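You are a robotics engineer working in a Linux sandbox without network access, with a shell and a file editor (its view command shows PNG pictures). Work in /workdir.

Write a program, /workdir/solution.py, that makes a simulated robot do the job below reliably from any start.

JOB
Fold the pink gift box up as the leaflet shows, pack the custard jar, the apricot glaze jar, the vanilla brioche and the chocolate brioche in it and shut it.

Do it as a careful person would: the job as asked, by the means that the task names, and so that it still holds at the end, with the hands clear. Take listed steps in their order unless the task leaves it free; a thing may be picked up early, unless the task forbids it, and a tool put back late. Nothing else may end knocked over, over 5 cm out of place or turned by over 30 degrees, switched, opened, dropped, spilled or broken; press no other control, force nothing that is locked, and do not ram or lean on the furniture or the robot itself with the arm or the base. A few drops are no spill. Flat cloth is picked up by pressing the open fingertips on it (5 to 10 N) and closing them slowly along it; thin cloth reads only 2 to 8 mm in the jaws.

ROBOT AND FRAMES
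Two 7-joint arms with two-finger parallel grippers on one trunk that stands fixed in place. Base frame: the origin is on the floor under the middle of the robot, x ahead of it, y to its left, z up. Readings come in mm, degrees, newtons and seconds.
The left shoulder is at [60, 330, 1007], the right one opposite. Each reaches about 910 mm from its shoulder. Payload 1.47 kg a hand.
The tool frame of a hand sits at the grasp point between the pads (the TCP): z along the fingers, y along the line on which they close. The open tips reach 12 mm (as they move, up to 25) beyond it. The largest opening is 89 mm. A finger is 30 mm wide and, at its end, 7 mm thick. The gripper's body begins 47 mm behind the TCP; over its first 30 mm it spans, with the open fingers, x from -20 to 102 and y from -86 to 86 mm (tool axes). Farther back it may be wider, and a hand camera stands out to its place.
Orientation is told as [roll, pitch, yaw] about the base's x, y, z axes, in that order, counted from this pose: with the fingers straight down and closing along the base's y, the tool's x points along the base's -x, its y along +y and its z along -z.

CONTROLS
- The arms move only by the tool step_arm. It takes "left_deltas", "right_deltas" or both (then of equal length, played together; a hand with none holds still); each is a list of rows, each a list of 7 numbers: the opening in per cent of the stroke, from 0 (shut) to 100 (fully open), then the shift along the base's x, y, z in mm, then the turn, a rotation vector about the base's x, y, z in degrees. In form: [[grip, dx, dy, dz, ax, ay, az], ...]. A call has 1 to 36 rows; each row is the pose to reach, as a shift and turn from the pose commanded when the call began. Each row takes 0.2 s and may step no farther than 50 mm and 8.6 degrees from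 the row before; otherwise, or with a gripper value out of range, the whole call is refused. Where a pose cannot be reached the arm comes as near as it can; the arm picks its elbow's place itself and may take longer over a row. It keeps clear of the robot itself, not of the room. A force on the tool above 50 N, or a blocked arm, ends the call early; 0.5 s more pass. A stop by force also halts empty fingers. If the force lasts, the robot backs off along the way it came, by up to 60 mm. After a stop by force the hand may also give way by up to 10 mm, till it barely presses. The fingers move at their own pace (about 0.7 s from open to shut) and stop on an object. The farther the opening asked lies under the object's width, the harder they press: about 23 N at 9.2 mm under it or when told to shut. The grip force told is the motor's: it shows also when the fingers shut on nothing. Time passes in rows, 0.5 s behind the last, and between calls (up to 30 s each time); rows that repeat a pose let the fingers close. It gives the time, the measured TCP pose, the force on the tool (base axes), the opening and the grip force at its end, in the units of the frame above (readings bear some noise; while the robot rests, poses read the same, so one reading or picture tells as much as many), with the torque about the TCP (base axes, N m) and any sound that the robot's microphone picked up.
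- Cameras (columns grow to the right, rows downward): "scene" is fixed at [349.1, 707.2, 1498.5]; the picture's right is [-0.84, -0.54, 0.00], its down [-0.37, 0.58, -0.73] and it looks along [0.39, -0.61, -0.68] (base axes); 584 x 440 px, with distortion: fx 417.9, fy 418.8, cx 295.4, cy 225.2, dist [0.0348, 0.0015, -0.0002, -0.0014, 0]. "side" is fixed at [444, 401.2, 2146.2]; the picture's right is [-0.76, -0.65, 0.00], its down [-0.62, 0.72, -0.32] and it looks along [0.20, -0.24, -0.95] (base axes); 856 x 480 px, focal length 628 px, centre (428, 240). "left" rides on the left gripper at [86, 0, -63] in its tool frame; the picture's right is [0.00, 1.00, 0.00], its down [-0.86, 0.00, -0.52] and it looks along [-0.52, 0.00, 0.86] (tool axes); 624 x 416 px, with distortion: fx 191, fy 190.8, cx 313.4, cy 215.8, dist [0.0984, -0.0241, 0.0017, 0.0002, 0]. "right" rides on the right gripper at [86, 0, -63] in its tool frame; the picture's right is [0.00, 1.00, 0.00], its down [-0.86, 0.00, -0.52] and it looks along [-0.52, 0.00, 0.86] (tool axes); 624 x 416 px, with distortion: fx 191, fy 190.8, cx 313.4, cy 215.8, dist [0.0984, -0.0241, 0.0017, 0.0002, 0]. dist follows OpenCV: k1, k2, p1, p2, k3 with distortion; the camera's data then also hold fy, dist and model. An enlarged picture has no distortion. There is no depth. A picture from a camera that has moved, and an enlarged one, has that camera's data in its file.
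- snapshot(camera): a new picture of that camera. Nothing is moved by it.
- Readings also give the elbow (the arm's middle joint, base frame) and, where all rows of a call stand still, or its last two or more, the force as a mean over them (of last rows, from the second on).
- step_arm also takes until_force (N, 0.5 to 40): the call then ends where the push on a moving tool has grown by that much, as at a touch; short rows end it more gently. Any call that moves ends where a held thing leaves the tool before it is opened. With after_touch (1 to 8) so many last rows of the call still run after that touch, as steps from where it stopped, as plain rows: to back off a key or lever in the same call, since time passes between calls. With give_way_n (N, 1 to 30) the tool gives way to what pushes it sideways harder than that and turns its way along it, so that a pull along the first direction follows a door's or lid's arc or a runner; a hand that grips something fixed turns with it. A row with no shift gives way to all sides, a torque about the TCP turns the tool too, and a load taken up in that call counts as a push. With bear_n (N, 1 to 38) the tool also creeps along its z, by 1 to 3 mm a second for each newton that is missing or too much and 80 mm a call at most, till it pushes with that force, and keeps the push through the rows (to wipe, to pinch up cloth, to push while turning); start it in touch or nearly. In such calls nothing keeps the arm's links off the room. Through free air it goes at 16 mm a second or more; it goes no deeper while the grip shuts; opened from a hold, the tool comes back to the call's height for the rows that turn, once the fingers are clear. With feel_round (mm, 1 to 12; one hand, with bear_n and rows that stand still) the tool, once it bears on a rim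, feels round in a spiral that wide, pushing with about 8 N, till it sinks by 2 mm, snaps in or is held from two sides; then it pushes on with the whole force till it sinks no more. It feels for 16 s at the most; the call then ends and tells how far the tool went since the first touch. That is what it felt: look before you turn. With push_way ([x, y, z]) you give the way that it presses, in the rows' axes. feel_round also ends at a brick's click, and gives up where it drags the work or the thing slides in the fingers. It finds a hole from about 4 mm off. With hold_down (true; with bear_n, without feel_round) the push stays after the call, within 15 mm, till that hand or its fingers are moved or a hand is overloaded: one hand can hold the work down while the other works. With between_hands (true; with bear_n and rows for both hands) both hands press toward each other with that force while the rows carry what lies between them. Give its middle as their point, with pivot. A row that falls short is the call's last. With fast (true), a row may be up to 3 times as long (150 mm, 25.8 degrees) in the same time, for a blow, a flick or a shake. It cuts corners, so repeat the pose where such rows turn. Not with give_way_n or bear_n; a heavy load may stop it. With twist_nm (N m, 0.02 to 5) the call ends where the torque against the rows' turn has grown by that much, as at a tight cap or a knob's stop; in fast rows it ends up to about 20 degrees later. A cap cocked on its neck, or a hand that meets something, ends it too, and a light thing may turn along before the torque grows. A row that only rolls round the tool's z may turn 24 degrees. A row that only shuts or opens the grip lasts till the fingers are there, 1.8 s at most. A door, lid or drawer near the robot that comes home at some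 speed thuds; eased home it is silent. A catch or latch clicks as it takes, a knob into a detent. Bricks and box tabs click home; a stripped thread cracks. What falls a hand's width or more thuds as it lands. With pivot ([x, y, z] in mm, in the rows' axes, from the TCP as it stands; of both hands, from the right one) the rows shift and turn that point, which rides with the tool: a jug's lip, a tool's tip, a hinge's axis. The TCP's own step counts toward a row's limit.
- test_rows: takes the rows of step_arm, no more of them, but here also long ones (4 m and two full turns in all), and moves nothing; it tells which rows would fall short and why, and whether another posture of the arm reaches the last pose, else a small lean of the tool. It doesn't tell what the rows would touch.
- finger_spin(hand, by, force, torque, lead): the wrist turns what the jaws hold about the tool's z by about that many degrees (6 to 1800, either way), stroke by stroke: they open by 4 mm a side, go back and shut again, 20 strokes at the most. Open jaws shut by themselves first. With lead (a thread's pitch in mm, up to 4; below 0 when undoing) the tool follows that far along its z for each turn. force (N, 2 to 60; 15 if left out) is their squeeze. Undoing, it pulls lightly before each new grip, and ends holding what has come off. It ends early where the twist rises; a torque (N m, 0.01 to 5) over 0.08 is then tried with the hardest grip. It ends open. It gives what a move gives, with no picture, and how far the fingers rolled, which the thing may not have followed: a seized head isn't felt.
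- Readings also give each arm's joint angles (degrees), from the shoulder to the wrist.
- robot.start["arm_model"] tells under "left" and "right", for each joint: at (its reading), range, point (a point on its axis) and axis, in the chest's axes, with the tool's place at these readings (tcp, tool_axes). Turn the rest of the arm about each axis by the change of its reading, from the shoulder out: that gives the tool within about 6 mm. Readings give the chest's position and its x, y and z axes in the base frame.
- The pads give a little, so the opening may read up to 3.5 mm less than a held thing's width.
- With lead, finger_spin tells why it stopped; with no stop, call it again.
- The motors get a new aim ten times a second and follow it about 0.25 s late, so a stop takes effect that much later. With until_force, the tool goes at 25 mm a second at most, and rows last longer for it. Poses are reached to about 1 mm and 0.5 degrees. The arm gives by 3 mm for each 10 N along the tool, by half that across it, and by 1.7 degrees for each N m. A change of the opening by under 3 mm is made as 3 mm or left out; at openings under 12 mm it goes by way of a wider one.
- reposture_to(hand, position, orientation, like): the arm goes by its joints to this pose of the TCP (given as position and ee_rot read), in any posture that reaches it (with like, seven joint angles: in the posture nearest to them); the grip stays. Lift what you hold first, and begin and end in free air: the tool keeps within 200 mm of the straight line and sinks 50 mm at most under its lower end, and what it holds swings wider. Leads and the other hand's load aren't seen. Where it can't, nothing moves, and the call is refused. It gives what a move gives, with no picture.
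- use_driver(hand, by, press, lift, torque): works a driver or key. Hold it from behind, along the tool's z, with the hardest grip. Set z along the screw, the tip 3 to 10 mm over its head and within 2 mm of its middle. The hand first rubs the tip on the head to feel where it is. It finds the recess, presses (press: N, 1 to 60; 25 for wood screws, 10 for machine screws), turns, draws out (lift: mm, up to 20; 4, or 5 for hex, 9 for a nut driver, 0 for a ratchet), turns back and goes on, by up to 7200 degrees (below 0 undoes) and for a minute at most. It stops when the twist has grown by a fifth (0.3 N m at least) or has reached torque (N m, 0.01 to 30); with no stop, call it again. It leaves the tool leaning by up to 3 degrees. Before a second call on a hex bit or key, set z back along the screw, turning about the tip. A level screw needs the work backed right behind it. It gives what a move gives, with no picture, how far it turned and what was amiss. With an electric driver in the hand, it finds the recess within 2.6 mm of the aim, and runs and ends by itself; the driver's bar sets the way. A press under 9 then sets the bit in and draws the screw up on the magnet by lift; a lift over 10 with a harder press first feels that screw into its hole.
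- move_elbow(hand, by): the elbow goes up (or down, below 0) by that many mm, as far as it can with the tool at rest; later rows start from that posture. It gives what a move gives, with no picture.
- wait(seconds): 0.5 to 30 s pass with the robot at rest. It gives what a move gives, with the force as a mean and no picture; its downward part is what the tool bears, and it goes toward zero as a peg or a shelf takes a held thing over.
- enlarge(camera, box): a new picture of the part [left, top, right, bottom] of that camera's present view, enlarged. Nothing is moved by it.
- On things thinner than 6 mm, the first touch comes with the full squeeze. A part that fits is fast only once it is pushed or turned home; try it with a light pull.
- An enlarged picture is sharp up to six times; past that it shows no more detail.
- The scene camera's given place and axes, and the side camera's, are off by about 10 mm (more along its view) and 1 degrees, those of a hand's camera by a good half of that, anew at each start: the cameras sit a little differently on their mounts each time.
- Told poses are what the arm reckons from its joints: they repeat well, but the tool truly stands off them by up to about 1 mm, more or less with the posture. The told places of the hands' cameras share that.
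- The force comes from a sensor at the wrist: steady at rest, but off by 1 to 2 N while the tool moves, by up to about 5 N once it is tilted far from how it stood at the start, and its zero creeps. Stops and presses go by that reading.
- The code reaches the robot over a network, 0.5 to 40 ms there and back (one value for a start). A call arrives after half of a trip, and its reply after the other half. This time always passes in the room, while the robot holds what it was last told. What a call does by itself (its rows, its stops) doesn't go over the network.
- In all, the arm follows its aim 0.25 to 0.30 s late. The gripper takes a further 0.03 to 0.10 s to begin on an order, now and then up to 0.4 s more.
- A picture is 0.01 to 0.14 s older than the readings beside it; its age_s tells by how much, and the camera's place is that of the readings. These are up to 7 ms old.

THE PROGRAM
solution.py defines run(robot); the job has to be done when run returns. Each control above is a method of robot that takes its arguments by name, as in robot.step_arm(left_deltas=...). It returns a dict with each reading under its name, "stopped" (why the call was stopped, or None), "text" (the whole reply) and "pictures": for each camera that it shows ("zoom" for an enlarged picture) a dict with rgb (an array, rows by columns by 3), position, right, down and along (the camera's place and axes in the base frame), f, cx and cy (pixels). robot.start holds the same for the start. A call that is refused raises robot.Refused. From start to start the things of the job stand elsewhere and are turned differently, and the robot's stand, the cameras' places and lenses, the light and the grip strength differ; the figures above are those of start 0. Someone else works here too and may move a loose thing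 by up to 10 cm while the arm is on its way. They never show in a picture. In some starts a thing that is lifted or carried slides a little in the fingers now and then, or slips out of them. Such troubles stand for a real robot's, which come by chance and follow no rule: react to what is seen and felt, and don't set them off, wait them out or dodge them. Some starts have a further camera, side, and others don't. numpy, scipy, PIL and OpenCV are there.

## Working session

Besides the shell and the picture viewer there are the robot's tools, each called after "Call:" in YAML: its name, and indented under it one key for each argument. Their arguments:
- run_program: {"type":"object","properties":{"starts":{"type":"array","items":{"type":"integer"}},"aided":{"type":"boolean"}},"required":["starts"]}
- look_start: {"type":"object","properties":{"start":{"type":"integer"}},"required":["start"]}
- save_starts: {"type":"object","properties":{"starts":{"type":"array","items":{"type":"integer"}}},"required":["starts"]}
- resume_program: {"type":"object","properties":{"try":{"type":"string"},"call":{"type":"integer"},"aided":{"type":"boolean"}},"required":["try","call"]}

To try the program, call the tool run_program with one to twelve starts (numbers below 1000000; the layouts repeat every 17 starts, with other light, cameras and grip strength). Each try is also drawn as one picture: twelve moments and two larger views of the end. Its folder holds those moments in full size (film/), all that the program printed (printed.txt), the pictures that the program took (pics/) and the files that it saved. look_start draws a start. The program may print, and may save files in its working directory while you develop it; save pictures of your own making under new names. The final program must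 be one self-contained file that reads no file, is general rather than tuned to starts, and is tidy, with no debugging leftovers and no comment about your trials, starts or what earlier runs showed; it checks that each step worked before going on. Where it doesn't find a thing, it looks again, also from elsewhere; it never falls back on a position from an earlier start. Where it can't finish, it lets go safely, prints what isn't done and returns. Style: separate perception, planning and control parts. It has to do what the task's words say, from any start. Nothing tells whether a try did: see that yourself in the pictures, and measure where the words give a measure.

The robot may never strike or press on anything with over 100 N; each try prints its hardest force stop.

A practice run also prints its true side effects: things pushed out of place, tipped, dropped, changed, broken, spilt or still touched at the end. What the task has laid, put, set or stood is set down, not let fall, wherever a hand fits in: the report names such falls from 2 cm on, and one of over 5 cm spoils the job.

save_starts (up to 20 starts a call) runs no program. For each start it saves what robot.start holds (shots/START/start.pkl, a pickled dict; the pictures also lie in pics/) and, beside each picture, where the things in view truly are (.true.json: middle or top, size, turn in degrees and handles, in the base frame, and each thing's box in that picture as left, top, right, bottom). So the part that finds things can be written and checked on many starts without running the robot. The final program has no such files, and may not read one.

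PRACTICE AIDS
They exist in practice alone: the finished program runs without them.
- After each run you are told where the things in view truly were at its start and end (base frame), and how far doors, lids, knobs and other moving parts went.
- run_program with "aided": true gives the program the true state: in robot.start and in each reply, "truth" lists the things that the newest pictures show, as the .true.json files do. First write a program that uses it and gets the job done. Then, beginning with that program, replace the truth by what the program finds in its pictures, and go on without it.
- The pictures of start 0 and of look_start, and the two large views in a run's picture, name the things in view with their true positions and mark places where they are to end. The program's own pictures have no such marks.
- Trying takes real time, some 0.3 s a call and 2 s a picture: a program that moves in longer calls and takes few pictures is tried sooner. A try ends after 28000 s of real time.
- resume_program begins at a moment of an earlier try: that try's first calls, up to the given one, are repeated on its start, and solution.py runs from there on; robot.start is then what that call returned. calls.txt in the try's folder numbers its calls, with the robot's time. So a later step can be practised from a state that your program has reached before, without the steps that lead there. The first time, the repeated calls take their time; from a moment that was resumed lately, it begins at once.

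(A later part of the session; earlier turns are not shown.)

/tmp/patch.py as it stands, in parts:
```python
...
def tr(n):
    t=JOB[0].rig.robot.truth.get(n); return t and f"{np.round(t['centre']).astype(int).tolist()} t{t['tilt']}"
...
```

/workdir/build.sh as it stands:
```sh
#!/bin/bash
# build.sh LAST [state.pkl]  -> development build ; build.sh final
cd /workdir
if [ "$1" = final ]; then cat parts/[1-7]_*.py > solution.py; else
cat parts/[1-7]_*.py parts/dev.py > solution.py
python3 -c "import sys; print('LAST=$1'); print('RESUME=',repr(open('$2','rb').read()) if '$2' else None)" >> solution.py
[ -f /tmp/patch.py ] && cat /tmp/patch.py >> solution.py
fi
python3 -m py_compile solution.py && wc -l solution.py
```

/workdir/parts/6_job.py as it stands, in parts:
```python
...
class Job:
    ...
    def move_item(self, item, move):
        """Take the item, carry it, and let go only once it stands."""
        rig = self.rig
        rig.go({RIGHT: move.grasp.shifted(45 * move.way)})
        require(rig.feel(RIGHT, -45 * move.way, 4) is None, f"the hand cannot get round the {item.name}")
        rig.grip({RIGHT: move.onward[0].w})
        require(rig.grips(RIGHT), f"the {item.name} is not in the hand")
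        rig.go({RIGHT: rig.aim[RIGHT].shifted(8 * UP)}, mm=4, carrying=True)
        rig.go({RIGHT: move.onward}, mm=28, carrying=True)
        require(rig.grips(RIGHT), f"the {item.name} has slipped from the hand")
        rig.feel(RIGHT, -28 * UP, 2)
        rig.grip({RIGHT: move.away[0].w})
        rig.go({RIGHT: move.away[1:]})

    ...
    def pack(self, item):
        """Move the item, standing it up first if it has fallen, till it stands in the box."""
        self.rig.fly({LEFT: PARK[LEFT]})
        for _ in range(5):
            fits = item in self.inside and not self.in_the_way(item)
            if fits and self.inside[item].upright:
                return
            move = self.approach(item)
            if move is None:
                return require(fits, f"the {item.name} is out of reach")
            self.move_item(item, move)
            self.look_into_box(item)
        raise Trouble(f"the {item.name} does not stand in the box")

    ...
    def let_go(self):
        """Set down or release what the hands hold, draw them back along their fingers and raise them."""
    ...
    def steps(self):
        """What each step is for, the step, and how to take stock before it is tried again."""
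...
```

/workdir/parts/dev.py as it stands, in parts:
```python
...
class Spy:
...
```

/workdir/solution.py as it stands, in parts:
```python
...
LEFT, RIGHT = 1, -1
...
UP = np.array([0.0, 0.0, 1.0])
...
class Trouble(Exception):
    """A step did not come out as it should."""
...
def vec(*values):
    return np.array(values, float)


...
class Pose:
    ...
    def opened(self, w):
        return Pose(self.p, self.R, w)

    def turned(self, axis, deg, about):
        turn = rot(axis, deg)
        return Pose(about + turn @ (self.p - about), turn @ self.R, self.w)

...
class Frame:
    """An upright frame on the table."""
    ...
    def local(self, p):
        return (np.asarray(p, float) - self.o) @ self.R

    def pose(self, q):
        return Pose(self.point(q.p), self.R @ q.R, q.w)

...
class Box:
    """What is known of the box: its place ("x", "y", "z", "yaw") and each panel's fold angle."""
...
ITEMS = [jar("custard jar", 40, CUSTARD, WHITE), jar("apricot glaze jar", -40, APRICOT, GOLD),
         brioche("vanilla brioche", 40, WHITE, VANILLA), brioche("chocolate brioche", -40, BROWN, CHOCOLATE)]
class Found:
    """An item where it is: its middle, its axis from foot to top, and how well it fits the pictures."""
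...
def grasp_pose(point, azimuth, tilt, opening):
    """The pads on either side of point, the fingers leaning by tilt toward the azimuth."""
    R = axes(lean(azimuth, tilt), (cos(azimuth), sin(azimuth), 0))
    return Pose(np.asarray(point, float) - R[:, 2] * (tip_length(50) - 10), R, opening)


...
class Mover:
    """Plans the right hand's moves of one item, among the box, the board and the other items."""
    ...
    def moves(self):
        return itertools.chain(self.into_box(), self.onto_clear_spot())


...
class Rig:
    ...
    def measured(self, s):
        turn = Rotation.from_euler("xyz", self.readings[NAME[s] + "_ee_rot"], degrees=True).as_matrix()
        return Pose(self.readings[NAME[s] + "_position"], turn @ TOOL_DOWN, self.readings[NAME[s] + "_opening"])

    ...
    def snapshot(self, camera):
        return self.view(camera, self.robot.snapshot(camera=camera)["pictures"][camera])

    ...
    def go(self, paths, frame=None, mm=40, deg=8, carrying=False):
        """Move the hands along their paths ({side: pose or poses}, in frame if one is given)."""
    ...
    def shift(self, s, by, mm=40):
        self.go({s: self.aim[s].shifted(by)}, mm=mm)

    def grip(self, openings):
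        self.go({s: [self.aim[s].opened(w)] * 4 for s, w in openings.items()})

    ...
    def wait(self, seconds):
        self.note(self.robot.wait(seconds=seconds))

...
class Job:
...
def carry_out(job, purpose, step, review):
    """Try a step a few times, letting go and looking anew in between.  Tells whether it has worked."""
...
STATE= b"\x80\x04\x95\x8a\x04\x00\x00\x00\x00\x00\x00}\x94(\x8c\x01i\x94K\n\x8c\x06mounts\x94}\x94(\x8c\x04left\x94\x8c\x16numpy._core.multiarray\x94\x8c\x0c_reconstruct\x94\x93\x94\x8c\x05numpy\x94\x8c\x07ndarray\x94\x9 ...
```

```bash
cd /workdir && cat > /tmp/h3.py <<'E'

import pickle
def run(robot):
    job=Job(robot); rig=job.rig; d=pickle.loads(STATE); rig.mounts=d["mounts"]; job.box=Box(d["box"]); job.table=Frame(*d["table"]); job.board=d["board"]
    it=ITEMS[3]; rig.sent[RIGHT].w=45; rig.aim[RIGHT].w=45; rig.sent[LEFT].w=0; fr=job.box.frame
    move=next(Mover(rig.arm[RIGHT],job.table,job.board,job.box,Found(it,vec(579,-268,773),UP,1),[]).moves())
    def show(k):
        r=robot.snapshot(camera="right"); t=[t for t in r["truth"] if t["name"]==it.name]; m=rig.measured(RIGHT)
        print(k,"t",rig.readings["time"],"w",m.w,"g",rig.readings["right_gripper_force"],np.round(fr.local(m.p)),t and (np.round((t[0]["centre"]-m.p)@m.R).tolist(),np.round(fr.local(t[0]["centre"])).tolist(),t[0]["tilt"]),rig.readings["stopped"] if k else "")
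    try: rig.go({RIGHT:[q.opened(W) for q in move.onward]},mm=MM,carrying=True)
    except Trouble as e: print(e)
    show(1)
    for _ in range(3): rig.wait(0.5); show(99) 
E
mk(){ cat parts/[1-7]_*.py /tmp/h3.py > solution.py; python3 -c "print('STATE=',repr(open('runs/094_start103/state10.pkl','rb').read()))" >> solution.py; echo "W=$1;MM=$2" >> solution.py; }; mk 45 14
```

```text
(no output)
```

Call:
resume_program:
  try: "094_start103"
  call: 355
  aided: true

```text
start 103: the program ran to its end; ended at 749 s after 9 calls; force stops 0; side effects: gb chocolate is still touched; picture: runs/096_start103/film.png
truly, at the start (base frame, mm): pink gift box middle [588.0, 241.0, 741.0], turned -142.0 degrees; custard jar middle [520.0, -201.0, 774.0], turned -140.0 degrees; pink gift box inside top [591.0, 238.0, 743.0], turned -142.0 degrees; apricot glaze jar middle [647.0, -213.0, 774.0], turned -140.0 degrees; vanilla brioche middle [589.0, -144.0, 774.0], turned 40.0 degrees; chocolate brioche middle [577.0, -271.0, 774.0], turned 40.0 degrees; pink gift box right front ear middle [427.0, 240.0, 741.0], turned to -0.0 degrees (shut 90.0, open 0.0); pink gift box right outer wall middle [478.0, 156.0, 741.0], turned to 0.0 degrees (shut 90.0, open 0.0); pink gift box right wall top middle [447.0, 132.0, 741.0], turned to 0.0 degrees (shut 90.0, open 0.0); pink gift box front wall middle [528.0, 319.0, 741.0], turned to 0.0 degrees (shut 90.0, open 0.0); pink gift box right inner wall middle [417.0, 109.0, 741.0], turned to 0.0 degrees (shut 90.0, open 0.0); pink gift box right back ear middle [546.0, 84.0, 741.0], turned to 0.0 degrees (shut 90.0, open 0.0); pink gift box back wall middle [649.0, 162.0, 741.0], turned to -0.0 degrees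 (shut 90.0, open 0.0); pink gift box left front ear middle [631.0, 397.0, 741.0], turned to -0.0 degrees (shut 90.0, open 0.0); pink gift box left outer wall middle [699.0, 325.0, 741.0], turned to 0.0 degrees (shut 90.0, open 0.0); pink gift box right lid wing middle [615.0, 11.0, 741.0], turned to 0.0 degrees (shut 90.0, open 0.0)
truly, at the end (base frame, mm): pink gift box middle [529.0, 170.0, 741.0], turned -92.0 degrees; custard jar middle [560.0, 210.0, 765.0], turned -167.0 degrees; pink gift box inside top [533.0, 170.0, 743.0], turned -92.0 degrees; apricot glaze jar middle [564.0, 133.0, 765.0], turned -151.0 degrees; vanilla brioche middle [509.0, 212.0, 765.0], turned 19.0 degrees; chocolate brioche middle [507.0, 132.0, 777.0], turned 32.0 degrees; pink gift box front wall middle [465.0, 172.0, 777.0], turned to 90.1 degrees (shut 90.0, open 0.0); pink gift box right front ear middle [491.0, 71.0, 776.0], turned to 89.6 degrees (shut 90.0, open 0.0); pink gift box right inner wall middle [526.0, 74.0, 777.0], turned to 85.4 degrees (shut 90.0, open 0.0); pink gift box right wall top middle [526.0, 70.0, 812.0], turned to 94.0 degrees (shut 90.0, open 0.0); pink gift box right outer wall middle [526.0, 66.0, 777.0], turned to 89.6 degrees (shut 90.0, open 0.0); pink gift box right back ear middle [561.0, 69.0, 776.0], turned to 89.6 degrees (shut 90.0, open 0.0); pink gift box back wall middle [594.0, 168.0, 777.0], turned to 89.3 degrees (shut 90.0, open 0.0); pink gift box lid middle [604.0, 167.0, 874.0], turned to -8.1 degrees (shut 90.0, open 0.0); pink gift box left inner wall middle [533.0, 266.0, 777.0], turned to 84.8 degrees (shut 90.0, open 0.0); pink gift box left front ear middle [498.0, 271.0, 776.0], turned to 89.6 degrees (shut 90.0, open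 0.0)
truly, parts that move: pink gift box right front ear turns from 90 (shut) to 0 (open) degrees: -0 at the start, -0 to 89.6 on the way, 89.6 at the end; pink gift box right outer wall turns from 90 (shut) to 0 (open) degrees: 0 at the start, 0 to 89.6 on the way, 89.6 at the end; pink gift box right wall top turns from 90 (shut) to 0 (open) degrees: 0 at the start, 0 to 94 on the way, 94 at the end; pink gift box front wall turns from 90 (shut) to 0 (open) degrees: 0 at the start, 0 to 90.1 on the way, 90.1 at the end; pink gift box right inner wall turns from 90 (shut) to 0 (open) degrees: 0 at the start, 0 to 85.4 on the way, 85.4 at the end; pink gift box right back ear turns from 90 (shut) to 0 (open) degrees: 0 at the start, 0 to 89.6 on the way, 89.6 at the end; pink gift box back wall turns from 90 (shut) to 0 (open) degrees: -0 at the start, -0 to 89.3 on the way, 89.3 at the end; pink gift box left front ear turns from 90 (shut) to 0 (open) degrees: -0 at the start, -0 to 89.6 on the way, 89.6 at the end
1 t 745.6 w 45.5 g 3.9 [-28. -41.  54.] ([-1.0, -0.0, 17.0], [-22.0, -40.0, 38.0], 0) None
99 t 746.7 w 45.5 g 4.0 [-27. -41.  53.] ([-1.0, -0.0, 17.0], [-22.0, -40.0, 38.0], 0) None
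99 t 747.7 w 45.5 g 4.0 [-27. -41.  54.] ([-1.0, -0.0, 17.0], [-22.0, -40.0, 38.0], 0) None
99 t 748.7 w 45.5 g 3.7 [-27. -41.  54.] ([-1.0, -0.0, 17.0], [-22.0, -40.0, 38.0], 0) None
```

```bash
cd /workdir && sed -i 's/^W=45;MM=14/W=45;MM=28/' solution.py && tail -1 solution.py
```

```text
W=45;MM=28
```

Call:
resume_program:
  try: "094_start103"
  call: 355
  aided: true

```text
start 103: the program ran to its end; ended at 743 s after 8 calls; force stops 0; side effects: gb chocolate on the floor; gb chocolate was dropped, not set down; chocolate brioche was let fall 73 cm into its place; picture: runs/097_start103/film.png
truly, at the start (base frame, mm): pink gift box middle [588.0, 241.0, 741.0], turned -142.0 degrees; custard jar middle [520.0, -201.0, 774.0], turned -140.0 degrees; pink gift box inside top [591.0, 238.0, 743.0], turned -142.0 degrees; apricot glaze jar middle [647.0, -213.0, 774.0], turned -140.0 degrees; vanilla brioche middle [589.0, -144.0, 774.0], turned 40.0 degrees; chocolate brioche middle [577.0, -271.0, 774.0], turned 40.0 degrees; pink gift box right front ear middle [427.0, 240.0, 741.0], turned to -0.0 degrees (shut 90.0, open 0.0); pink gift box right outer wall middle [478.0, 156.0, 741.0], turned to 0.0 degrees (shut 90.0, open 0.0); pink gift box right wall top middle [447.0, 132.0, 741.0], turned to 0.0 degrees (shut 90.0, open 0.0); pink gift box front wall middle [528.0, 319.0, 741.0], turned to 0.0 degrees (shut 90.0, open 0.0); pink gift box right inner wall middle [417.0, 109.0, 741.0], turned to 0.0 degrees (shut 90.0, open 0.0); pink gift box right back ear middle [546.0, 84.0, 741.0], turned to 0.0 degrees (shut 90.0, open 0.0); pink gift box back wall middle [649.0, 162.0, 741.0], turned to -0.0 degrees (shut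 90.0, open 0.0); pink gift box left front ear middle [631.0, 397.0, 741.0], turned to -0.0 degrees (shut 90.0, open 0.0); pink gift box left outer wall middle [699.0, 325.0, 741.0], turned to 0.0 degrees (shut 90.0, open 0.0); pink gift box right lid wing middle [615.0, 11.0, 741.0], turned to 0.0 degrees (shut 90.0, open 0.0)
truly, at the end (base frame, mm): pink gift box middle [529.0, 170.0, 741.0], turned -92.0 degrees; custard jar middle [560.0, 210.0, 765.0], turned -167.0 degrees; pink gift box inside top [533.0, 170.0, 743.0], turned -92.0 degrees; apricot glaze jar middle [564.0, 133.0, 765.0], turned -151.0 degrees; vanilla brioche middle [509.0, 212.0, 765.0], turned 19.0 degrees; chocolate brioche middle [321.0, 5.0, 22.0], turned 122.0 degrees; pink gift box right wall top middle [526.0, 70.0, 812.0], turned to 94.0 degrees (shut 90.0, open 0.0); pink gift box right front ear middle [491.0, 71.0, 776.0], turned to 89.6 degrees (shut 90.0, open 0.0); pink gift box right outer wall middle [526.0, 66.0, 777.0], turned to 89.6 degrees (shut 90.0, open 0.0); pink gift box right inner wall middle [526.0, 74.0, 777.0], turned to 85.4 degrees (shut 90.0, open 0.0); pink gift box right lid wing middle [600.0, 49.0, 875.0], turned to 0.0 degrees (shut 90.0, open 0.0); pink gift box right back ear middle [561.0, 69.0, 776.0], turned to 89.6 degrees (shut 90.0, open 0.0); pink gift box front wall middle [465.0, 172.0, 777.0], turned to 90.1 degrees (shut 90.0, open 0.0); pink gift box lid middle [604.0, 167.0, 874.0], turned to -8.1 degrees (shut 90.0, open 0.0); pink gift box back wall middle [594.0, 168.0, 777.0], turned to 89.3 degrees (shut 90.0, open 0.0); pink gift box tuck flap middle [618.0, 167.0, 967.0], turned to -0.0 degrees (shut 90.0, open 0.0)
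truly, parts that move: pink gift box right front ear turns from 90 (shut) to 0 (open) degrees: -0 at the start, -0 to 89.6 on the way, 89.6 at the end; pink gift box right outer wall turns from 90 (shut) to 0 (open) degrees: 0 at the start, 0 to 89.6 on the way, 89.6 at the end; pink gift box right wall top turns from 90 (shut) to 0 (open) degrees: 0 at the start, 0 to 94 on the way, 94 at the end; pink gift box front wall turns from 90 (shut) to 0 (open) degrees: 0 at the start, 0 to 90.1 on the way, 90.1 at the end; pink gift box right inner wall turns from 90 (shut) to 0 (open) degrees: 0 at the start, 0 to 85.4 on the way, 85.4 at the end; pink gift box right back ear turns from 90 (shut) to 0 (open) degrees: 0 at the start, 0 to 89.6 on the way, 89.6 at the end; pink gift box back wall turns from 90 (shut) to 0 (open) degrees: -0 at the start, -0 to 89.3 on the way, 89.3 at the end; pink gift box left front ear turns from 90 (shut) to 0 (open) degrees: -0 at the start, -0 to -0 on the way, -0 at the end
stopped in row 17 (right hand): the held thing left the tool; the commanded pose is now the measured one
1 t 740.0 w 43.2 g 0.0 [ -30. -106.  127.] ([-519.0, 57.0, 670.0], [-217.0, -163.0, -699.0], 149) stopped in row 17 (right hand): the held thing left the tool; the commanded pose is now the measured one
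99 t 741.0 w 43.2 g 0.0 [ -30. -106.  127.] ([-510.0, 64.0, 693.0], [-200.0, -171.0, -717.0], 156) None
99 t 742.1 w 43.2 g 0.0 [ -30. -106.  127.] ([-514.0, 67.0, 691.0], [-204.0, -173.0, -717.0], 153) None
99 t 743.1 w 43.2 g 0.0 [ -30. -106.  127.] ([-514.0, 67.0, 692.0], [-204.0, -173.0, -717.0], 153) None
```

```bash
cd /workdir && sed -i 's/rig.go({RIGHT: move.onward}, mm=28, carrying=True)/rig.go({RIGHT: move.onward}, mm=14, deg=5, carrying=True)/' parts/6_job.py && cat > /tmp/h4.py <<'E'

def run(robot):
    job=Job(Spy(robot)); JOB.append(job); rig=job.rig; d=pickle.loads(RESUME); rig.mounts=d["mounts"]; job.box=Box(d["box"]); job.table=Frame(*d["table"]); job.board=d["board"]
    job.inside={i:Found(i,d['pk'][i.name],UP,1) for i in ITEMS if i.name in d['pk']}; job.scene=rig.snapshot("scene")
    it=ITEMS[3]; rig.sent[RIGHT].w=45; rig.aim[RIGHT].w=45; rig.sent[LEFT].w=0; rig.aim[LEFT].w=0; fr=job.box.frame
    go=rig.go
    def dropping(paths,frame=None,mm=40,deg=8,carrying=False):
        if carrying and mm==14 and DROPS and abs(fr.local(paths[RIGHT][-1].p)[1])<90:
            p,az,tl,spin=DROPS.pop(0); q=fr.pose(grasp_pose(p,az,tl,45)); q=q.turned(q.R[:,2],spin,q.p)
            go({RIGHT:[paths[RIGHT][0],fr.pose(grasp_pose((*p[:2],120),0,25,45)),q]},mm=14,carrying=True); rig.grip({RIGHT:75}); rig.shift(RIGHT,60*UP); rig.snapshot("right"); print("  DROP",tr(it.name)); raise Trouble("dropped")
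        return go(paths,frame,mm,deg,carrying)
    rig.go=dropping
    move=next(Mover(rig.arm[RIGHT],job.table,job.board,job.box,Found(it,vec(579,-268,773),UP,1),[]).moves())
    try: rig.go({RIGHT:move.onward},mm=14,carrying=True)
    except Trouble: job.let_go()
    name,step,review=job.steps()[10]
    for _ in range(3):
        review()
        if carry_out(job,name,step,review): break
    print("end",tr(it.name))
E
cat > /tmp/mk4.sh <<'E'
cd /workdir; ./build.sh 14 runs/094_start103/state10.pkl >/dev/null; cat /tmp/h4.py >> solution.py; echo "DROPS=$1" >> solution.py
E
bash /tmp/mk4.sh "[((20,-300,70),0,-45,0),((-10,-150,75),80,-30,0),((0,-250,90),30,60,0),((-22,-40,100),0,55,0)]"
```

```text
(no output)
```

Call:
resume_program:
  try: "094_start103"
  call: 355
  aided: true

```text
start 103: the program ran to its end; ended at 1026 s after 292 calls; force stops 0; side effects: gb chocolate on the floor; picture: runs/098_start103/film.png
truly, at the start (base frame, mm): pink gift box middle [588.0, 241.0, 741.0], turned -142.0 degrees; custard jar middle [520.0, -201.0, 774.0], turned -140.0 degrees; pink gift box inside top [591.0, 238.0, 743.0], turned -142.0 degrees; apricot glaze jar middle [647.0, -213.0, 774.0], turned -140.0 degrees; vanilla brioche middle [589.0, -144.0, 774.0], turned 40.0 degrees; chocolate brioche middle [577.0, -271.0, 774.0], turned 40.0 degrees; pink gift box right front ear middle [427.0, 240.0, 741.0], turned to -0.0 degrees (shut 90.0, open 0.0); pink gift box right outer wall middle [478.0, 156.0, 741.0], turned to 0.0 degrees (shut 90.0, open 0.0); pink gift box right wall top middle [447.0, 132.0, 741.0], turned to 0.0 degrees (shut 90.0, open 0.0); pink gift box front wall middle [528.0, 319.0, 741.0], turned to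 0.0 degrees (shut 90.0, open 0.0); pink gift box right inner wall middle [417.0, 109.0, 741.0], turned to 0.0 degrees (shut 90.0, open 0.0); pink gift box right back ear middle [546.0, 84.0, 741.0], turned to 0.0 degrees (shut 90.0, open 0.0); pink gift box back wall middle [649.0, 162.0, 741.0], turned to -0.0 degrees (shut 90.0, open 0.0); pink gift box left front ear middle [631.0, 397.0, 741.0], turned to -0.0 degrees (shut 90.0, open 0.0); pink gift box left outer wall middle [699.0, 325.0, 741.0], turned to 0.0 degrees (shut 90.0, open 0.0); pink gift box right lid wing middle [615.0, 11.0, 741.0], turned to 0.0 degrees (shut 90.0, open 0.0)
truly, at the end (base frame, mm): pink gift box middle [529.0, 170.0, 741.0], turned -92.0 degrees; custard jar middle [560.0, 210.0, 765.0], turned -167.0 degrees; pink gift box inside top [533.0, 170.0, 743.0], turned -92.0 degrees; apricot glaze jar middle [564.0, 133.0, 765.0], turned -151.0 degrees; vanilla brioche middle [509.0, 212.0, 765.0], turned 19.0 degrees; chocolate brioche middle [405.0, 32.0, 22.0], turned 135.0 degrees; small serving board middle [583.0, -207.0, 746.0], turned -140.0 degrees; pink gift box left lid wing middle [610.0, 286.0, 874.0], turned to -5.1 degrees (shut 90.0, open 0.0); pink gift box left wall top middle [533.0, 270.0, 812.0], turned to 94.6 degrees (shut 90.0, open 0.0); pink gift box right lid wing middle [600.0, 49.0, 875.0], turned to 0.0 degrees (shut 90.0, open 0.0); pink gift box left front ear middle [498.0, 271.0, 776.0], turned to 89.6 degrees (shut 90.0, open 0.0); pink gift box left outer wall middle [533.0, 273.0, 777.0], turned to 89.6 degrees (shut 90.0, open 0.0); pink gift box left inner wall middle [533.0, 266.0, 777.0], turned to 84.8 degrees (shut 90.0, open 0.0);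 pink gift box tuck flap middle [618.0, 167.0, 967.0], turned to -0.0 degrees (shut 90.0, open 0.0); pink gift box left back ear middle [568.0, 269.0, 776.0], turned to 89.6 degrees (shut 90.0, open 0.0); pink gift box lid middle [604.0, 167.0, 874.0], turned to -8.1 degrees (shut 90.0, open 0.0)
truly, parts that move: pink gift box right front ear turns from 90 (shut) to 0 (open) degrees: -0 at the start, -0 to 89.6 on the way, 89.6 at the end; pink gift box right outer wall turns from 90 (shut) to 0 (open) degrees: 0 at the start, 0 to 89.6 on the way, 89.6 at the end; pink gift box right wall top turns from 90 (shut) to 0 (open) degrees: 0 at the start, 0 to 94 on the way, 94 at the end; pink gift box front wall turns from 90 (shut) to 0 (open) degrees: 0 at the start, 0 to 90.1 on the way, 90.1 at the end; pink gift box right inner wall turns from 90 (shut) to 0 (open) degrees: 0 at the start, 0 to 85.4 on the way, 85.4 at the end; pink gift box right back ear turns from 90 (shut) to 0 (open) degrees: 0 at the start, 0 to 89.6 on the way, 89.6 at the end; pink gift box back wall turns from 90 (shut) to 0 (open) degrees: -0 at the start, -0 to 89.3 on the way, 89.3 at the end; pink gift box left front ear turns from 90 (shut) to 0 (open) degrees: -0 at the start, -0 to 89.6 on the way, 89.6 at the end
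 as far as the arm can: row 1
   #9 step right hand out of reach, approached as far as the arm can: row 1 (row 1: the arm is stretched; short by 21.0 mm and 0.0 degrees)
   elbow right [ 14.  68.   6.  26.  10. 128.  23.]
   #10 move right hand out of reach, approached as far as the arm can: row 1
   #11 step right hand out of reach, approached as far as the arm can: row 1 (row 1: the arm is stretched; short by 11.0 mm and 0.0 degrees)
   elbow right [ 13.  69.  10.  24.   8. 130.  24.]
   #12 move right hand out of reach, approached as far as the arm can: row 1
   inside ['apr 0.89 t0 [2. 3.]', 'van 0.68 t0 [1. 0.]', 'cus 0.67 t0 [-4. -0.]']
Trouble in packing the chocolate brioche: the chocolate brioche is not found
   inside ['apr 0.88 t0 [2. 3.]', 'van 0.68 t0 [1. 0.]', 'cus 0.65 t0 [-4. -2.]']
Trouble in packing the chocolate brioche: the chocolate brioche is not found
   inside ['apr 0.89 t0 [2. 3.]', 'cus 0.68 t0 [-4. -0.]', 'van 0.57 t0 [1. 0.]']
Trouble in packing the chocolate brioche: the chocolate brioche is not found
   inside ['apr 0.89 t0 [2. 3.]', 'cus 0.69 t0 [-4. -0.]', 'van 0.67 t0 [1. 0.]']
Trouble in packing the chocolate brioche: the chocolate brioche is not found
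   inside ['apr 0.90 t0 [2. 3.]', 'van 0.68 t0 [1. 0.]', 'cus 0.67 t0 [-4. -0.]']
Trouble in packing the chocolate brioche: the chocolate brioche is not found
   inside ['apr 0.89 t0 [2. 3.]', 'cus 0.65 t0 [-4. -0.]', 'van 0.63 t0 [1. 0.]']
Trouble in packing the chocolate brioche: the chocolate brioche is not found
   inside ['apr 0.90 t0 [2. 3.]', 'cus 0.68 t0 [-4. -2.]', 'van 0.67 t0 [1. 0.]']
Trouble in packing the chocolate brioche: the chocolate brioche is not found
   inside ['apr 0.89 t0 [2. 3.]', 'cus 0.66 t0 [-4. -2.]', 'van 0.58 t0 [1. 0.]']
Trouble in packing the chocolate brioche: the chocolate brioche is not found
   inside ['apr 0.91 t0 [1. 3.]', 'cus 0.67 t0 [-4. -2.]', 'van 0.67 t0 [-0.  0.]']
Trouble in packing the chocolate brioche: the chocolate brioche is not found
   inside ['apr 0.89 t0 [2. 3.]', 'van 0.68 t0 [1. 0.]', 'cus 0.63 t0 [-4. -2.]']
Trouble in packing the chocolate brioche: the chocolate brioche is not found
   inside ['apr 0.88 t0 [2. 3.]', 'van 0.67 t0 [1. 0.]', 'cus 0.62 t0 [-4. -2.]']
Trouble in packing the chocolate brioche: the chocolate brioche is not found
   inside ['apr 0.89 t0 [2. 3.]', 'van 0.68 t0 [1. 0.]', 'cus 0.62 t0 [-4. -2.]']
Trouble in packing the chocolate brioche: the chocolate brioche is not found
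end [405, 32, 22] t0
```

```bash
cd /workdir; head -14 runs/098_start103/printed.txt | cut -c1-250; head -20 runs/098_start103/calls.txt | tr '\n' ';'; sed -n 355,375p runs/098_start103/calls.txt | tr '\n' ';'
```

```text
   #5 step heard: thud
  DROP [317, -45, 36] t113
   #7 step right hand out of reach, approached as far as the arm can: row 1 (row 1: the arm is stretched; short by 7.0 mm and 0.0 degrees)
   elbow right [ 14.  70.   5.  25.  11. 128.  23.]
   #8 move right hand out of reach, approached as far as the arm can: row 1
   #9 step right hand out of reach, approached as far as the arm can: row 1 (row 1: the arm is stretched; short by 21.0 mm and 0.0 degrees)
   elbow right [ 14.  68.   6.  26.  10. 128.  23.]
   #10 move right hand out of reach, approached as far as the arm can: row 1
   #11 step right hand out of reach, approached as far as the arm can: row 1 (row 1: the arm is stretched; short by 11.0 mm and 0.0 degrees)
   elbow right [ 13.  69.  10.  24.   8. 130.  24.]
   #12 move right hand out of reach, approached as far as the arm can: row 1
   inside ['apr 0.89 t0 [2. 3.]', 'van 0.68 t0 [1. 0.]', 'cus 0.67 t0 [-4. -0.]']
Trouble in packing the chocolate brioche: the chocolate brioche is not found
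   inside ['apr 0.88 t0 [2. 3.]', 'van 0.68 t0 [1. 0.]', 'cus 0.65 t0 [-4. -2.]']
1 0.1 s snapshot;2 0.1 s snapshot;3 0.1 s snapshot;4 6.8 s step_arm;5 9.0 s step_arm;6 11.3 s reposture_to;7 12.8 s reposture_to;8 12.8 s snapshot;9 12.9 s snapshot;10 17.9 s step_arm;11 18.8 s step_arm;12 18.9 s snapshot;13 18.9 s snapshot;14 22.5 s step_arm;15 22.5 s snapshot;16 22.6 s snapshot;17 22.6 s enlarge;18 28.3 s step_arm;19 29.3 s step_arm;20 30.9 s step_arm;355 736.1 s step_arm;356 736.1 s snapshot;357 741.9 s step_arm;358 743.7 s step_arm;359 744.6 s step_arm;360 744.6 s snapshot;361 745.4 s step_arm;362 746.3 s move_elbow;363 747.0 s step_arm;364 748.0 s move_elbow;365 748.7 s step_arm;366 749.6 s move_elbow;367 752.9 s step_arm;368 754.4 s reposture_to;369 754.4 s snapshot;370 754.5 s snapshot;371 754.5 s enlarge;372 757.4 s step_arm;373 757.4 s snapshot;374 759.0 s step_arm;375 759.0 s snapshot;
```

```bash
cd /workdir && python3 - <<'E'
s=open('/tmp/h4.py').read()
s=s.replace('''    for _ in range(3):
        review()
        if carry_out(job,name,step,review): break
''','''    for _ in range(5):
        try: review(); step(); break
        except Trouble as e:
            print("T",e); job.let_go()
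            if "not found" in str(e): break
''')
open('/tmp/h4.py','w').write(s)
E
bash /tmp/mk4.sh "[((0,-250,34),0,-28,0),((30,-270,62),-25,-30,0),((-18,-40,88),0,62,0)]"
```

```text
(no output)
```

Call:
resume_program:
  try: "094_start103"
  call: 355
  aided: true

```text
start 103: the program ran to its end; ended at 855 s after 91 calls; force stops 0; side effects: chocolate brioche was let fall 4 cm into its place; picture: runs/099_start103/film.png
truly, at the start (base frame, mm): pink gift box middle [588.0, 241.0, 741.0], turned -142.0 degrees; custard jar middle [520.0, -201.0, 774.0], turned -140.0 degrees; pink gift box inside top [591.0, 238.0, 743.0], turned -142.0 degrees; apricot glaze jar middle [647.0, -213.0, 774.0], turned -140.0 degrees; vanilla brioche middle [589.0, -144.0, 774.0], turned 40.0 degrees; chocolate brioche middle [577.0, -271.0, 774.0], turned 40.0 degrees; pink gift box right front ear middle [427.0, 240.0, 741.0], turned to -0.0 degrees (shut 90.0, open 0.0); pink gift box right outer wall middle [478.0, 156.0, 741.0], turned to 0.0 degrees (shut 90.0, open 0.0); pink gift box right wall top middle [447.0, 132.0, 741.0], turned to 0.0 degrees (shut 90.0, open 0.0); pink gift box front wall middle [528.0, 319.0, 741.0], turned to 0.0 degrees (shut 90.0, open 0.0); pink gift box right inner wall middle [417.0, 109.0, 741.0], turned to 0.0 degrees (shut 90.0, open 0.0); pink gift box right back ear middle [546.0, 84.0, 741.0], turned to 0.0 degrees (shut 90.0, open 0.0); pink gift box back wall middle [649.0, 162.0, 741.0], turned to -0.0 degrees (shut 90.0, open 0.0); pink gift box left front ear middle [631.0, 397.0, 741.0], turned to -0.0 degrees (shut 90.0, open 0.0); pink gift box left outer wall middle [699.0, 325.0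, 741.0], turned to 0.0 degrees (shut 90.0, open 0.0); pink gift box right lid wing middle [615.0, 11.0, 741.0], turned to 0.0 degrees (shut 90.0, open 0.0)
truly, at the end (base frame, mm): pink gift box middle [529.0, 170.0, 741.0], turned -92.0 degrees; custard jar middle [560.0, 210.0, 765.0], turned -167.0 degrees; pink gift box inside top [533.0, 170.0, 743.0], turned -92.0 degrees; apricot glaze jar middle [564.0, 133.0, 765.0], turned -151.0 degrees; vanilla brioche middle [509.0, 212.0, 765.0], turned 19.0 degrees; chocolate brioche middle [427.0, -78.0, 762.0], turned -155.0 degrees; small serving board middle [583.0, -207.0, 746.0], turned -140.0 degrees; pink gift box left lid wing middle [610.0, 286.0, 874.0], turned to -5.1 degrees (shut 90.0, open 0.0); pink gift box left wall top middle [533.0, 270.0, 812.0], turned to 94.6 degrees (shut 90.0, open 0.0); pink gift box right lid wing middle [600.0, 49.0, 875.0], turned to 0.0 degrees (shut 90.0, open 0.0); pink gift box left front ear middle [498.0, 271.0, 776.0], turned to 89.6 degrees (shut 90.0, open 0.0); pink gift box left outer wall middle [533.0, 273.0, 777.0], turned to 89.6 degrees (shut 90.0, open 0.0); pink gift box left inner wall middle [533.0, 266.0, 777.0], turned to 84.8 degrees (shut 90.0, open 0.0); pink gift box tuck flap middle [618.0, 167.0, 967.0], turned to -0.0 degrees (shut 90.0, open 0.0); pink gift box left back ear middle [568.0, 269.0, 776.0], turned to 89.6 degrees (shut 90.0, open 0.0); pink gift box right wall top middle [526.0, 70.0, 812.0], turned to 94.0 degrees (shut 90.0, open 0.0)
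truly, parts that move: pink gift box right front ear turns from 90 (shut) to 0 (open) degrees: -0 at the start, -0 to 89.6 on the way, 89.6 at the end; pink gift box right outer wall turns from 90 (shut) to 0 (open) degrees: 0 at the start, 0 to 89.6 on the way, 89.6 at the end; pink gift box right wall top turns from 90 (shut) to 0 (open) degrees: 0 at the start, 0 to 94 on the way, 94 at the end; pink gift box front wall turns from 90 (shut) to 0 (open) degrees: 0 at the start, 0 to 90.1 on the way, 90.1 at the end; pink gift box right inner wall turns from 90 (shut) to 0 (open) degrees: 0 at the start, 0 to 85.4 on the way, 85.4 at the end; pink gift box right back ear turns from 90 (shut) to 0 (open) degrees: 0 at the start, 0 to 89.6 on the way, 89.6 at the end; pink gift box back wall turns from 90 (shut) to 0 (open) degrees: -0 at the start, -0 to 89.3 on the way, 89.3 at the end; pink gift box left front ear turns from 90 (shut) to 0 (open) degrees: -0 at the start, -0 to 89.6 on the way, 89.6 at the end
  DROP [527, -79, 764] t73
   inside ['apr 0.89 t0 [2. 3.]', 'cus 0.68 t0 [-4. -0.]', 'van 0.67 t0 [1. 0.]']
   search cho 0.57 [527, -77, 763] t72 true [527, -79, 764] t73 others 3
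   move #29 [528 -78 764] tilt 30 42 to [511 -63 766]
   inside ['apr 0.89 t0 [2. 3.]', 'van 0.69 t0 [1. 0.]', 'cus 0.68 t0 [-4. -0.]']
   search cho 0.53 [512, -63, 761] t0 true [511, -65, 762] t0 others 3
   move #59 [510 -62 766] tilt 25 25 to [507 132 766]
  DROP [427, -78, 762] t153
T dropped
   inside ['apr 0.89 t0 [2. 3.]', 'van 0.69 t0 [1. 0.]', 'cus 0.65 t0 [-4. -0.]']
T the chocolate brioche is not found
end [427, -78, 762] t153
```

```bash
cd /workdir; ls; wc -l parts/*; cat build.sh
```

```text
__pycache__
build.sh
dry.py
ms.py
parts
parts_088
pics
reach.py
rep.py
runs
sheet.py
shots
solution.py
src
start0
view
   218 parts/1_geometry.py
   292 parts/2_perception.py
   221 parts/3_things.py
   517 parts/4_planning.py
   266 parts/5_control.py
   555 parts/6_job.py
    24 parts/7_run.py
    75 parts/dev.py
  2168 total
#!/bin/bash
# build.sh LAST [state.pkl]  -> development build ; build.sh final
cd /workdir
if [ "$1" = final ]; then cat parts/[1-7]_*.py > solution.py; else
cat parts/[1-7]_*.py parts/dev.py > solution.py
python3 -c "import sys; print('LAST=$1'); print('RESUME=',repr(open('$2','rb').read()) if '$2' else None)" >> solution.py
[ -f /tmp/patch.py ] && cat /tmp/patch.py >> solution.py
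fi
python3 -m py_compile solution.py && wc -l solution.py
```

```bash
cd /workdir; cat parts/3_*.py
```

```text
# ======================================================================================
# Perception: the table's edge and the board
# ======================================================================================

BOARD_SIDE, BOARD_HEIGHT = 180.0, 12.0


def find_table_edge(views, box):
    """A frame on the table's front edge, its x across the table, where the grey top gives way to the floor."""
    xs, ys = np.arange(box["x"] - 400, box["x"] + 40), np.arange(box["y"] - 520, box["y"] + 440, 8.0)
    spots = []
    for view in views:
        warmth, seen = view.from_above(view.warmth, xs, ys, box["z"])
        seen &= view.from_above(view.pink, xs, ys, box["z"])[0] < PINK / 2
        warmth = cv2.blur(warmth, (1, 5))
        floor, top = warmth[:-24], warmth[24:]
        clear = cv2.erode(seen.astype(np.uint8), np.ones((33, 1)))[12:-12] > 0
        half = (floor + top) / 2
        passes = (warmth[12:-12] > half) & (warmth[13:-11] <= half)
        overlooked = (xs[12:-12] < view.p[0] - 5)[:, None]
        i, j = np.nonzero(clear & passes & overlooked & (floor - top > 0.03) & (floor < 0.16))
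        spots += [(xs[a + 12] + 0.5, ys[b] - box["y"]) for a, b in zip(i, j)]
    if len(spots) < 20:
        return None
    x, y = np.array(spots).T
    trials = [(slope, np.histogram(x - slope * y, np.arange(xs[0] - 200, xs[-1] + 200, 2.0)))
              for slope in np.linspace(-0.3, 0.3, 121)]
    slope, (counts, bins) = max(trials, key=lambda t: np.convolve(t[1][0], [1, 2, 1], "same").max())
    near = abs(x - slope * y - bins[np.convolve(counts, [1, 2, 1], "same").argmax()] - 1) < 4
    if near.sum() < 20:
        return None
    slope, offset = np.polyfit(y[near], x[near], 1)
    return Frame(offset - slope * box["y"], 0, box["z"], -np.degrees(np.arctan(slope)))


def find_board(views, table):
    """The corners of the wooden board, or None.  Steep views count most: in them its load hides least."""
    cell, around, z = 3.0, 50, table.o[2] + BOARD_HEIGHT
    xs, ys = np.arange(table.o[0] - 100, 1100, cell), np.arange(-800, 800, cell)
    votes, weights, best = 0, 1e-3, (0.9, None)
    for view in views:
        warmth, seen = view.from_above(view.warmth - np.median(view.warmth[view.pink < PINK]), xs, ys, z)
        wood = (warmth > 0.12) & ((warmth > 0.25) | (view.from_above(view.pink, xs, ys, z)[0] < PINK))
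        weight = seen / (1 + ((xs[:, None] - view.p[0]) ** 2 + (ys - view.p[1]) ** 2) / (view.p[2] - z) ** 2) ** 2
        votes, weights = votes + weight * (2 * wood - 1), weights + weight
    for yaw in range(0, 90, 3):
        corners = np.array(rectangle(-1, 1, -1, 1)) @ rot(UP, yaw)[:2, :2].T * BOARD_SIDE / 2
        inside = np.zeros((2 * around + 1,) * 2, np.float32)
        cv2.fillPoly(inside, [np.round(corners[:, ::-1] / cell + around).astype(np.int32)], 1)
        outside = cv2.dilate(inside, np.ones((13, 13))) - inside
        match = cv2.matchTemplate((votes / weights).astype(np.float32), inside / inside.sum() - outside / outside.sum(),
                                  cv2.TM_CCORR)
        _, score, _, (j, i) = cv2.minMaxLoc(match)
        if score > best[0]:
            best = (score, corners + (xs[i + around], ys[j + around]))
    return best[1]


def board_gap(board, points):
    """How far each point lies outside the board, seen from above."""
    outline = board.astype(np.float32)
    return np.array([-cv2.pointPolygonTest(outline, (float(p[0]), float(p[1])), True) for p in points])


# ======================================================================================
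# Perception: the things to pack, standing, lying or upside down
# ======================================================================================

ITEM_HEIGHT = 44.0

# A tone tells how much redder, yellower and lighter than the grey table a level face looks.
WHITE, BROWN, CHOCOLATE = (0.03, 0.06, 0.53), (0.3, 0.15, -0.52), (0.29, 0.15, -0.68)
CUSTARD, VANILLA, GOLD = (0.15, 0.58, 0.42), (0.17, 0.72, 0.49), (0.23, 0.68, 0.18)
CRUST, APRICOT = (0.38, 0.62, 0.07), (0.51, 0.43, -0.02)
TONE_SPREAD = vec(0.09, 0.2, 0.38)
TURNED_FROM_LIGHT, IN_THE_BOX = vec(0.02, 0, -0.55), vec(0.04, 0, -0.3)
RING = np.array([(cos(a), sin(a)) for a in range(0, 360, 15)])


class Item:
    """A thing to pack, round about its axis.

    Its profile runs from its foot to its top, as (radius, height, tone up to there if there is one).  It is taken
    with the fingers leaning by tilt and told to close to squeeze.  It can rest with its axis leaning by rests.
    """

    def __init__(self, name, slot, profile, squeeze, tilt, rests):
        self.name, self.slot, self.squeeze, self.tilt, self.rests = name, slot, squeeze, tilt, rests
        self.width, samples = 2 * max(corner[0] for corner in profile), []
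        for (r0, z0, _), (r1, z1, tone) in zip([(0, 0, None)] + profile, profile):
            count = round(np.hypot(r1 - r0, z1 - z0) / 5) if tone else 0
            for t in (np.arange(count) + 0.5) / count:
                r, z, (out, up) = r0 + t * (r1 - r0), z0 + t * (z1 - z0), unit([z1 - z0, r0 - r1])
                samples += [((r * cos(a), r * sin(a), z - ITEM_HEIGHT / 2), (out * cos(a), out * sin(a), up), tone)
                            for a in np.linspace(0, 360, int(r * 1.2) + 1, endpoint=False)]
        self.points, self.normals, self.tones = np.array(samples).transpose(1, 0, 2)
        self.parts = (self.tones[:, None] == np.unique(self.tones, axis=0)).all(axis=2)

    def surface(self, axis):
        """Points about its middle and their normals, when its axis points this way."""
        R = axes(axis, (1, 0, 0) if abs(axis[2]) > 0.9 else UP)
        return self.points @ R.T, self.normals @ R.T


def jar(name, v, filling, lid):
    profile = [(22, 0, filling), (22.5, 10, filling), (22.5, 24, None), (22, 34, filling), (21, 44, lid), (0, 44, lid)]
    return Item(name, (33, v), profile, squeeze=30, tilt=40, rests=(0, 90, 180))


def brioche(name, v, case, topping):
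    profile = [(18, 0, case), (24.5, 22, case), (27, 27, CRUST), (23, 35, CRUST), (13, 40, CRUST),
               (9, 43, None), (0, 44, topping)]
    return Item(name, (-22, v), profile, squeeze=45, tilt=25, rests=(0, 72, 153, 180))


ITEMS = [jar("custard jar", 40, CUSTARD, WHITE), jar("apricot glaze jar", -40, APRICOT, GOLD),
         brioche("vanilla brioche", 40, WHITE, VANILLA), brioche("chocolate brioche", -40, BROWN, CHOCOLATE)]


class Found:
    """An item where it is: its middle, its axis from foot to top, and how well it fits the pictures."""

    def __init__(self, item, middle, axis, score):
        self.item, self.middle, self.axis, self.score = item, middle, axis, score
        self.upright, self.on_end = axis[2] > 0.95, abs(axis[2]) > 0.95
        self.waist = middle + axis * (5 if axis[2] > -0.7 else -2)


def tones(view):
    log = np.log(view.smooth + 4)
    tone = np.stack([log[..., 0] - log[..., 1], log[..., 1] - log[..., 2], log[..., 1]], axis=-1)
    grey = (abs(tone[..., 0]) < 0.12) & (abs(tone[..., 1]) < 0.2) & (view.hidden < 0.1) & (view.light > 100)
    return tone - (np.median(tone[grey], axis=0) if grey.any() else 0)


def likeness(tone, other):
    return np.exp(-(((tone - other) / TONE_SPREAD) ** 2).sum(axis=-1))


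class ItemFinder:
    """Finds the items in some views, by the tones that their shapes would show."""

    def __init__(self, views, table, board, box):
        self.views = [(view, tones(view)) for view in views]
        self.table, self.board, self.frame = table, board, box.frame

    def in_box(self, point):
        return (abs(self.frame.local(point)[:2]) < (60, 95)).all()

    def ground(self, point):
        """The height of what is under the point, and the shade there."""
        if self.in_box(point):
            return self.frame.o[2] + CARD, IN_THE_BOX
        return self.frame.o[2] + BOARD_HEIGHT * (board_gap(self.board, [point])[0] < 0), np.zeros(3)

    def blobs(self, near, reach):
        """Points about which something of an item's size and tone shows."""
        cell, z, votes, counts = 3.0, self.frame.o[2] + 38, 0, 1e-3
        xs, ys = (np.arange(c - reach - 42, c + reach + 43, cell) for c in near[:2])
        shades = np.unique(np.vstack([item.tones for item in ITEMS]), axis=0) + self.ground(near)[1] + (0, 0, -0.1)
        for view, tone in self.views:
            laid, seen = view.from_above(tone, xs, ys, z)
            votes, counts = votes + seen * likeness(laid[:, :, None], shades).max(axis=2), counts + seen
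        radius = cell * np.hypot(*np.mgrid[-14:15, -14:15])
        inside, outside = radius < 22, (radius > 33) & (radius < 42)
        shape = inside / inside.sum() - 0.7 * outside / outside.sum()
        score = cv2.matchTemplate((votes / counts).astype(np.float32), shape.astype(np.float32), cv2.TM_CCORR)
        peaks = np.argwhere((score > 0.2) & (score == cv2.dilate(score, np.ones((15, 15)))))
        points = [vec(xs[i + 14], ys[j + 14], z) for i, j in sorted(peaks, key=lambda peak: -score[tuple(peak)])]
        return [p for p in points if self.table.local(p)[0] > 0 and self.in_box(p) == self.in_box(near)][:8]

    def match(self, item, axis, near, reach, step):
        """The item, its axis that way, at the place within reach of near where it fits best.

        Each of its parts has to show its tone, and a large one more so than a ring around the item does.
        """
        (points, normals), (ground, shade) = item.surface(axis), self.ground(near)
        offsets = np.arange(-reach, reach + 0.1, step)
        middles = np.array([(near[0] + a, near[1] + b, ground - points[:, 2].min()) for a in offsets for b in offsets])
        expected, contrast, area = item.tones + shade + np.outer(1 - normals[:, 2], TURNED_FROM_LIGHT), 0, 1e-6
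        for view, tone in self.views:
            eye = axes(view.p - near, (1, 0, 0))
            face = normals @ eye[:, 2] > 0.25
            shares = item.parts[face] * (normals[face] @ eye[:, 2:])
            shares /= shares.sum()
            around = RING @ eye[:, :2].T
            spots = middles[:, None] + np.vstack([points[face], around * ((points @ around.T).max(axis=0) + 6)[:, None]])
            shown, seen = sample(tone, np.clip(view.project(spots), -9, 9999)), view.shows(spots)
            inside, ring = slice(None, -len(RING)), slice(-len(RING), None)
            usual = shares.T @ expected[face] / (shares.sum(axis=0)[:, None] + 1e-6)
            outside = (seen[:, ring, None] * likeness(shown[:, ring, None], usual)).sum(axis=1)
            outside /= np.maximum(seen[:, ring].sum(axis=1), 1)[:, None]
            sizes, alike = seen[:, inside] @ shares, (seen[:, inside] * likeness(shown[:, inside], expected[face])) @ shares
            contrast, area = contrast + alike - outside * sizes * shares.sum(axis=0), area + sizes
        total = area.sum(axis=1)
        score = np.exp((area * np.log(np.maximum(contrast / area, 0.08))).sum(axis=1) / total) * np.minimum(total / 0.8, 1)
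        return Found(item, middles[score.argmax()], axis, score.max())

    def fit(self, item, near):
        """The item in its best attitude and place about near."""
        attitudes = [lean(heading, 180 - rest) for rest in item.rests
                     for heading in np.linspace(0, 360, 1 + int(18 * sin(rest)), endpoint=False)]
        rough = sorted((self.match(item, axis, near, 15, 5) for axis in attitudes), key=lambda found: -found.score)
        return max((self.match(item, rot(UP, turn) @ found.axis, found.middle, 4, 2)
                    for found in rough[:3] for turn in (0, -7, 7)), key=lambda found: found.score)

    def find(self, items, near, reach):
        """{item: Found} within reach of near: in the box if near is, else outside it.

        The best fits choose their places first, and an item is likelier at its own place in the box.
        """
        def rank(found):
            return found.score + 0.15 * (np.linalg.norm(self.frame.local(found.middle)[:2] - found.item.slot) < 18)

        fits, seen = [self.fit(item, blob) for blob in self.blobs(near, reach) for item in items], {}
        for found in sorted(fits, key=rank, reverse=True):
            if rank(found) > 0.33 and all(np.linalg.norm(found.middle - other.middle) > 36 for other in seen.values()):
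                seen.setdefault(found.item, found)
        return seen
```

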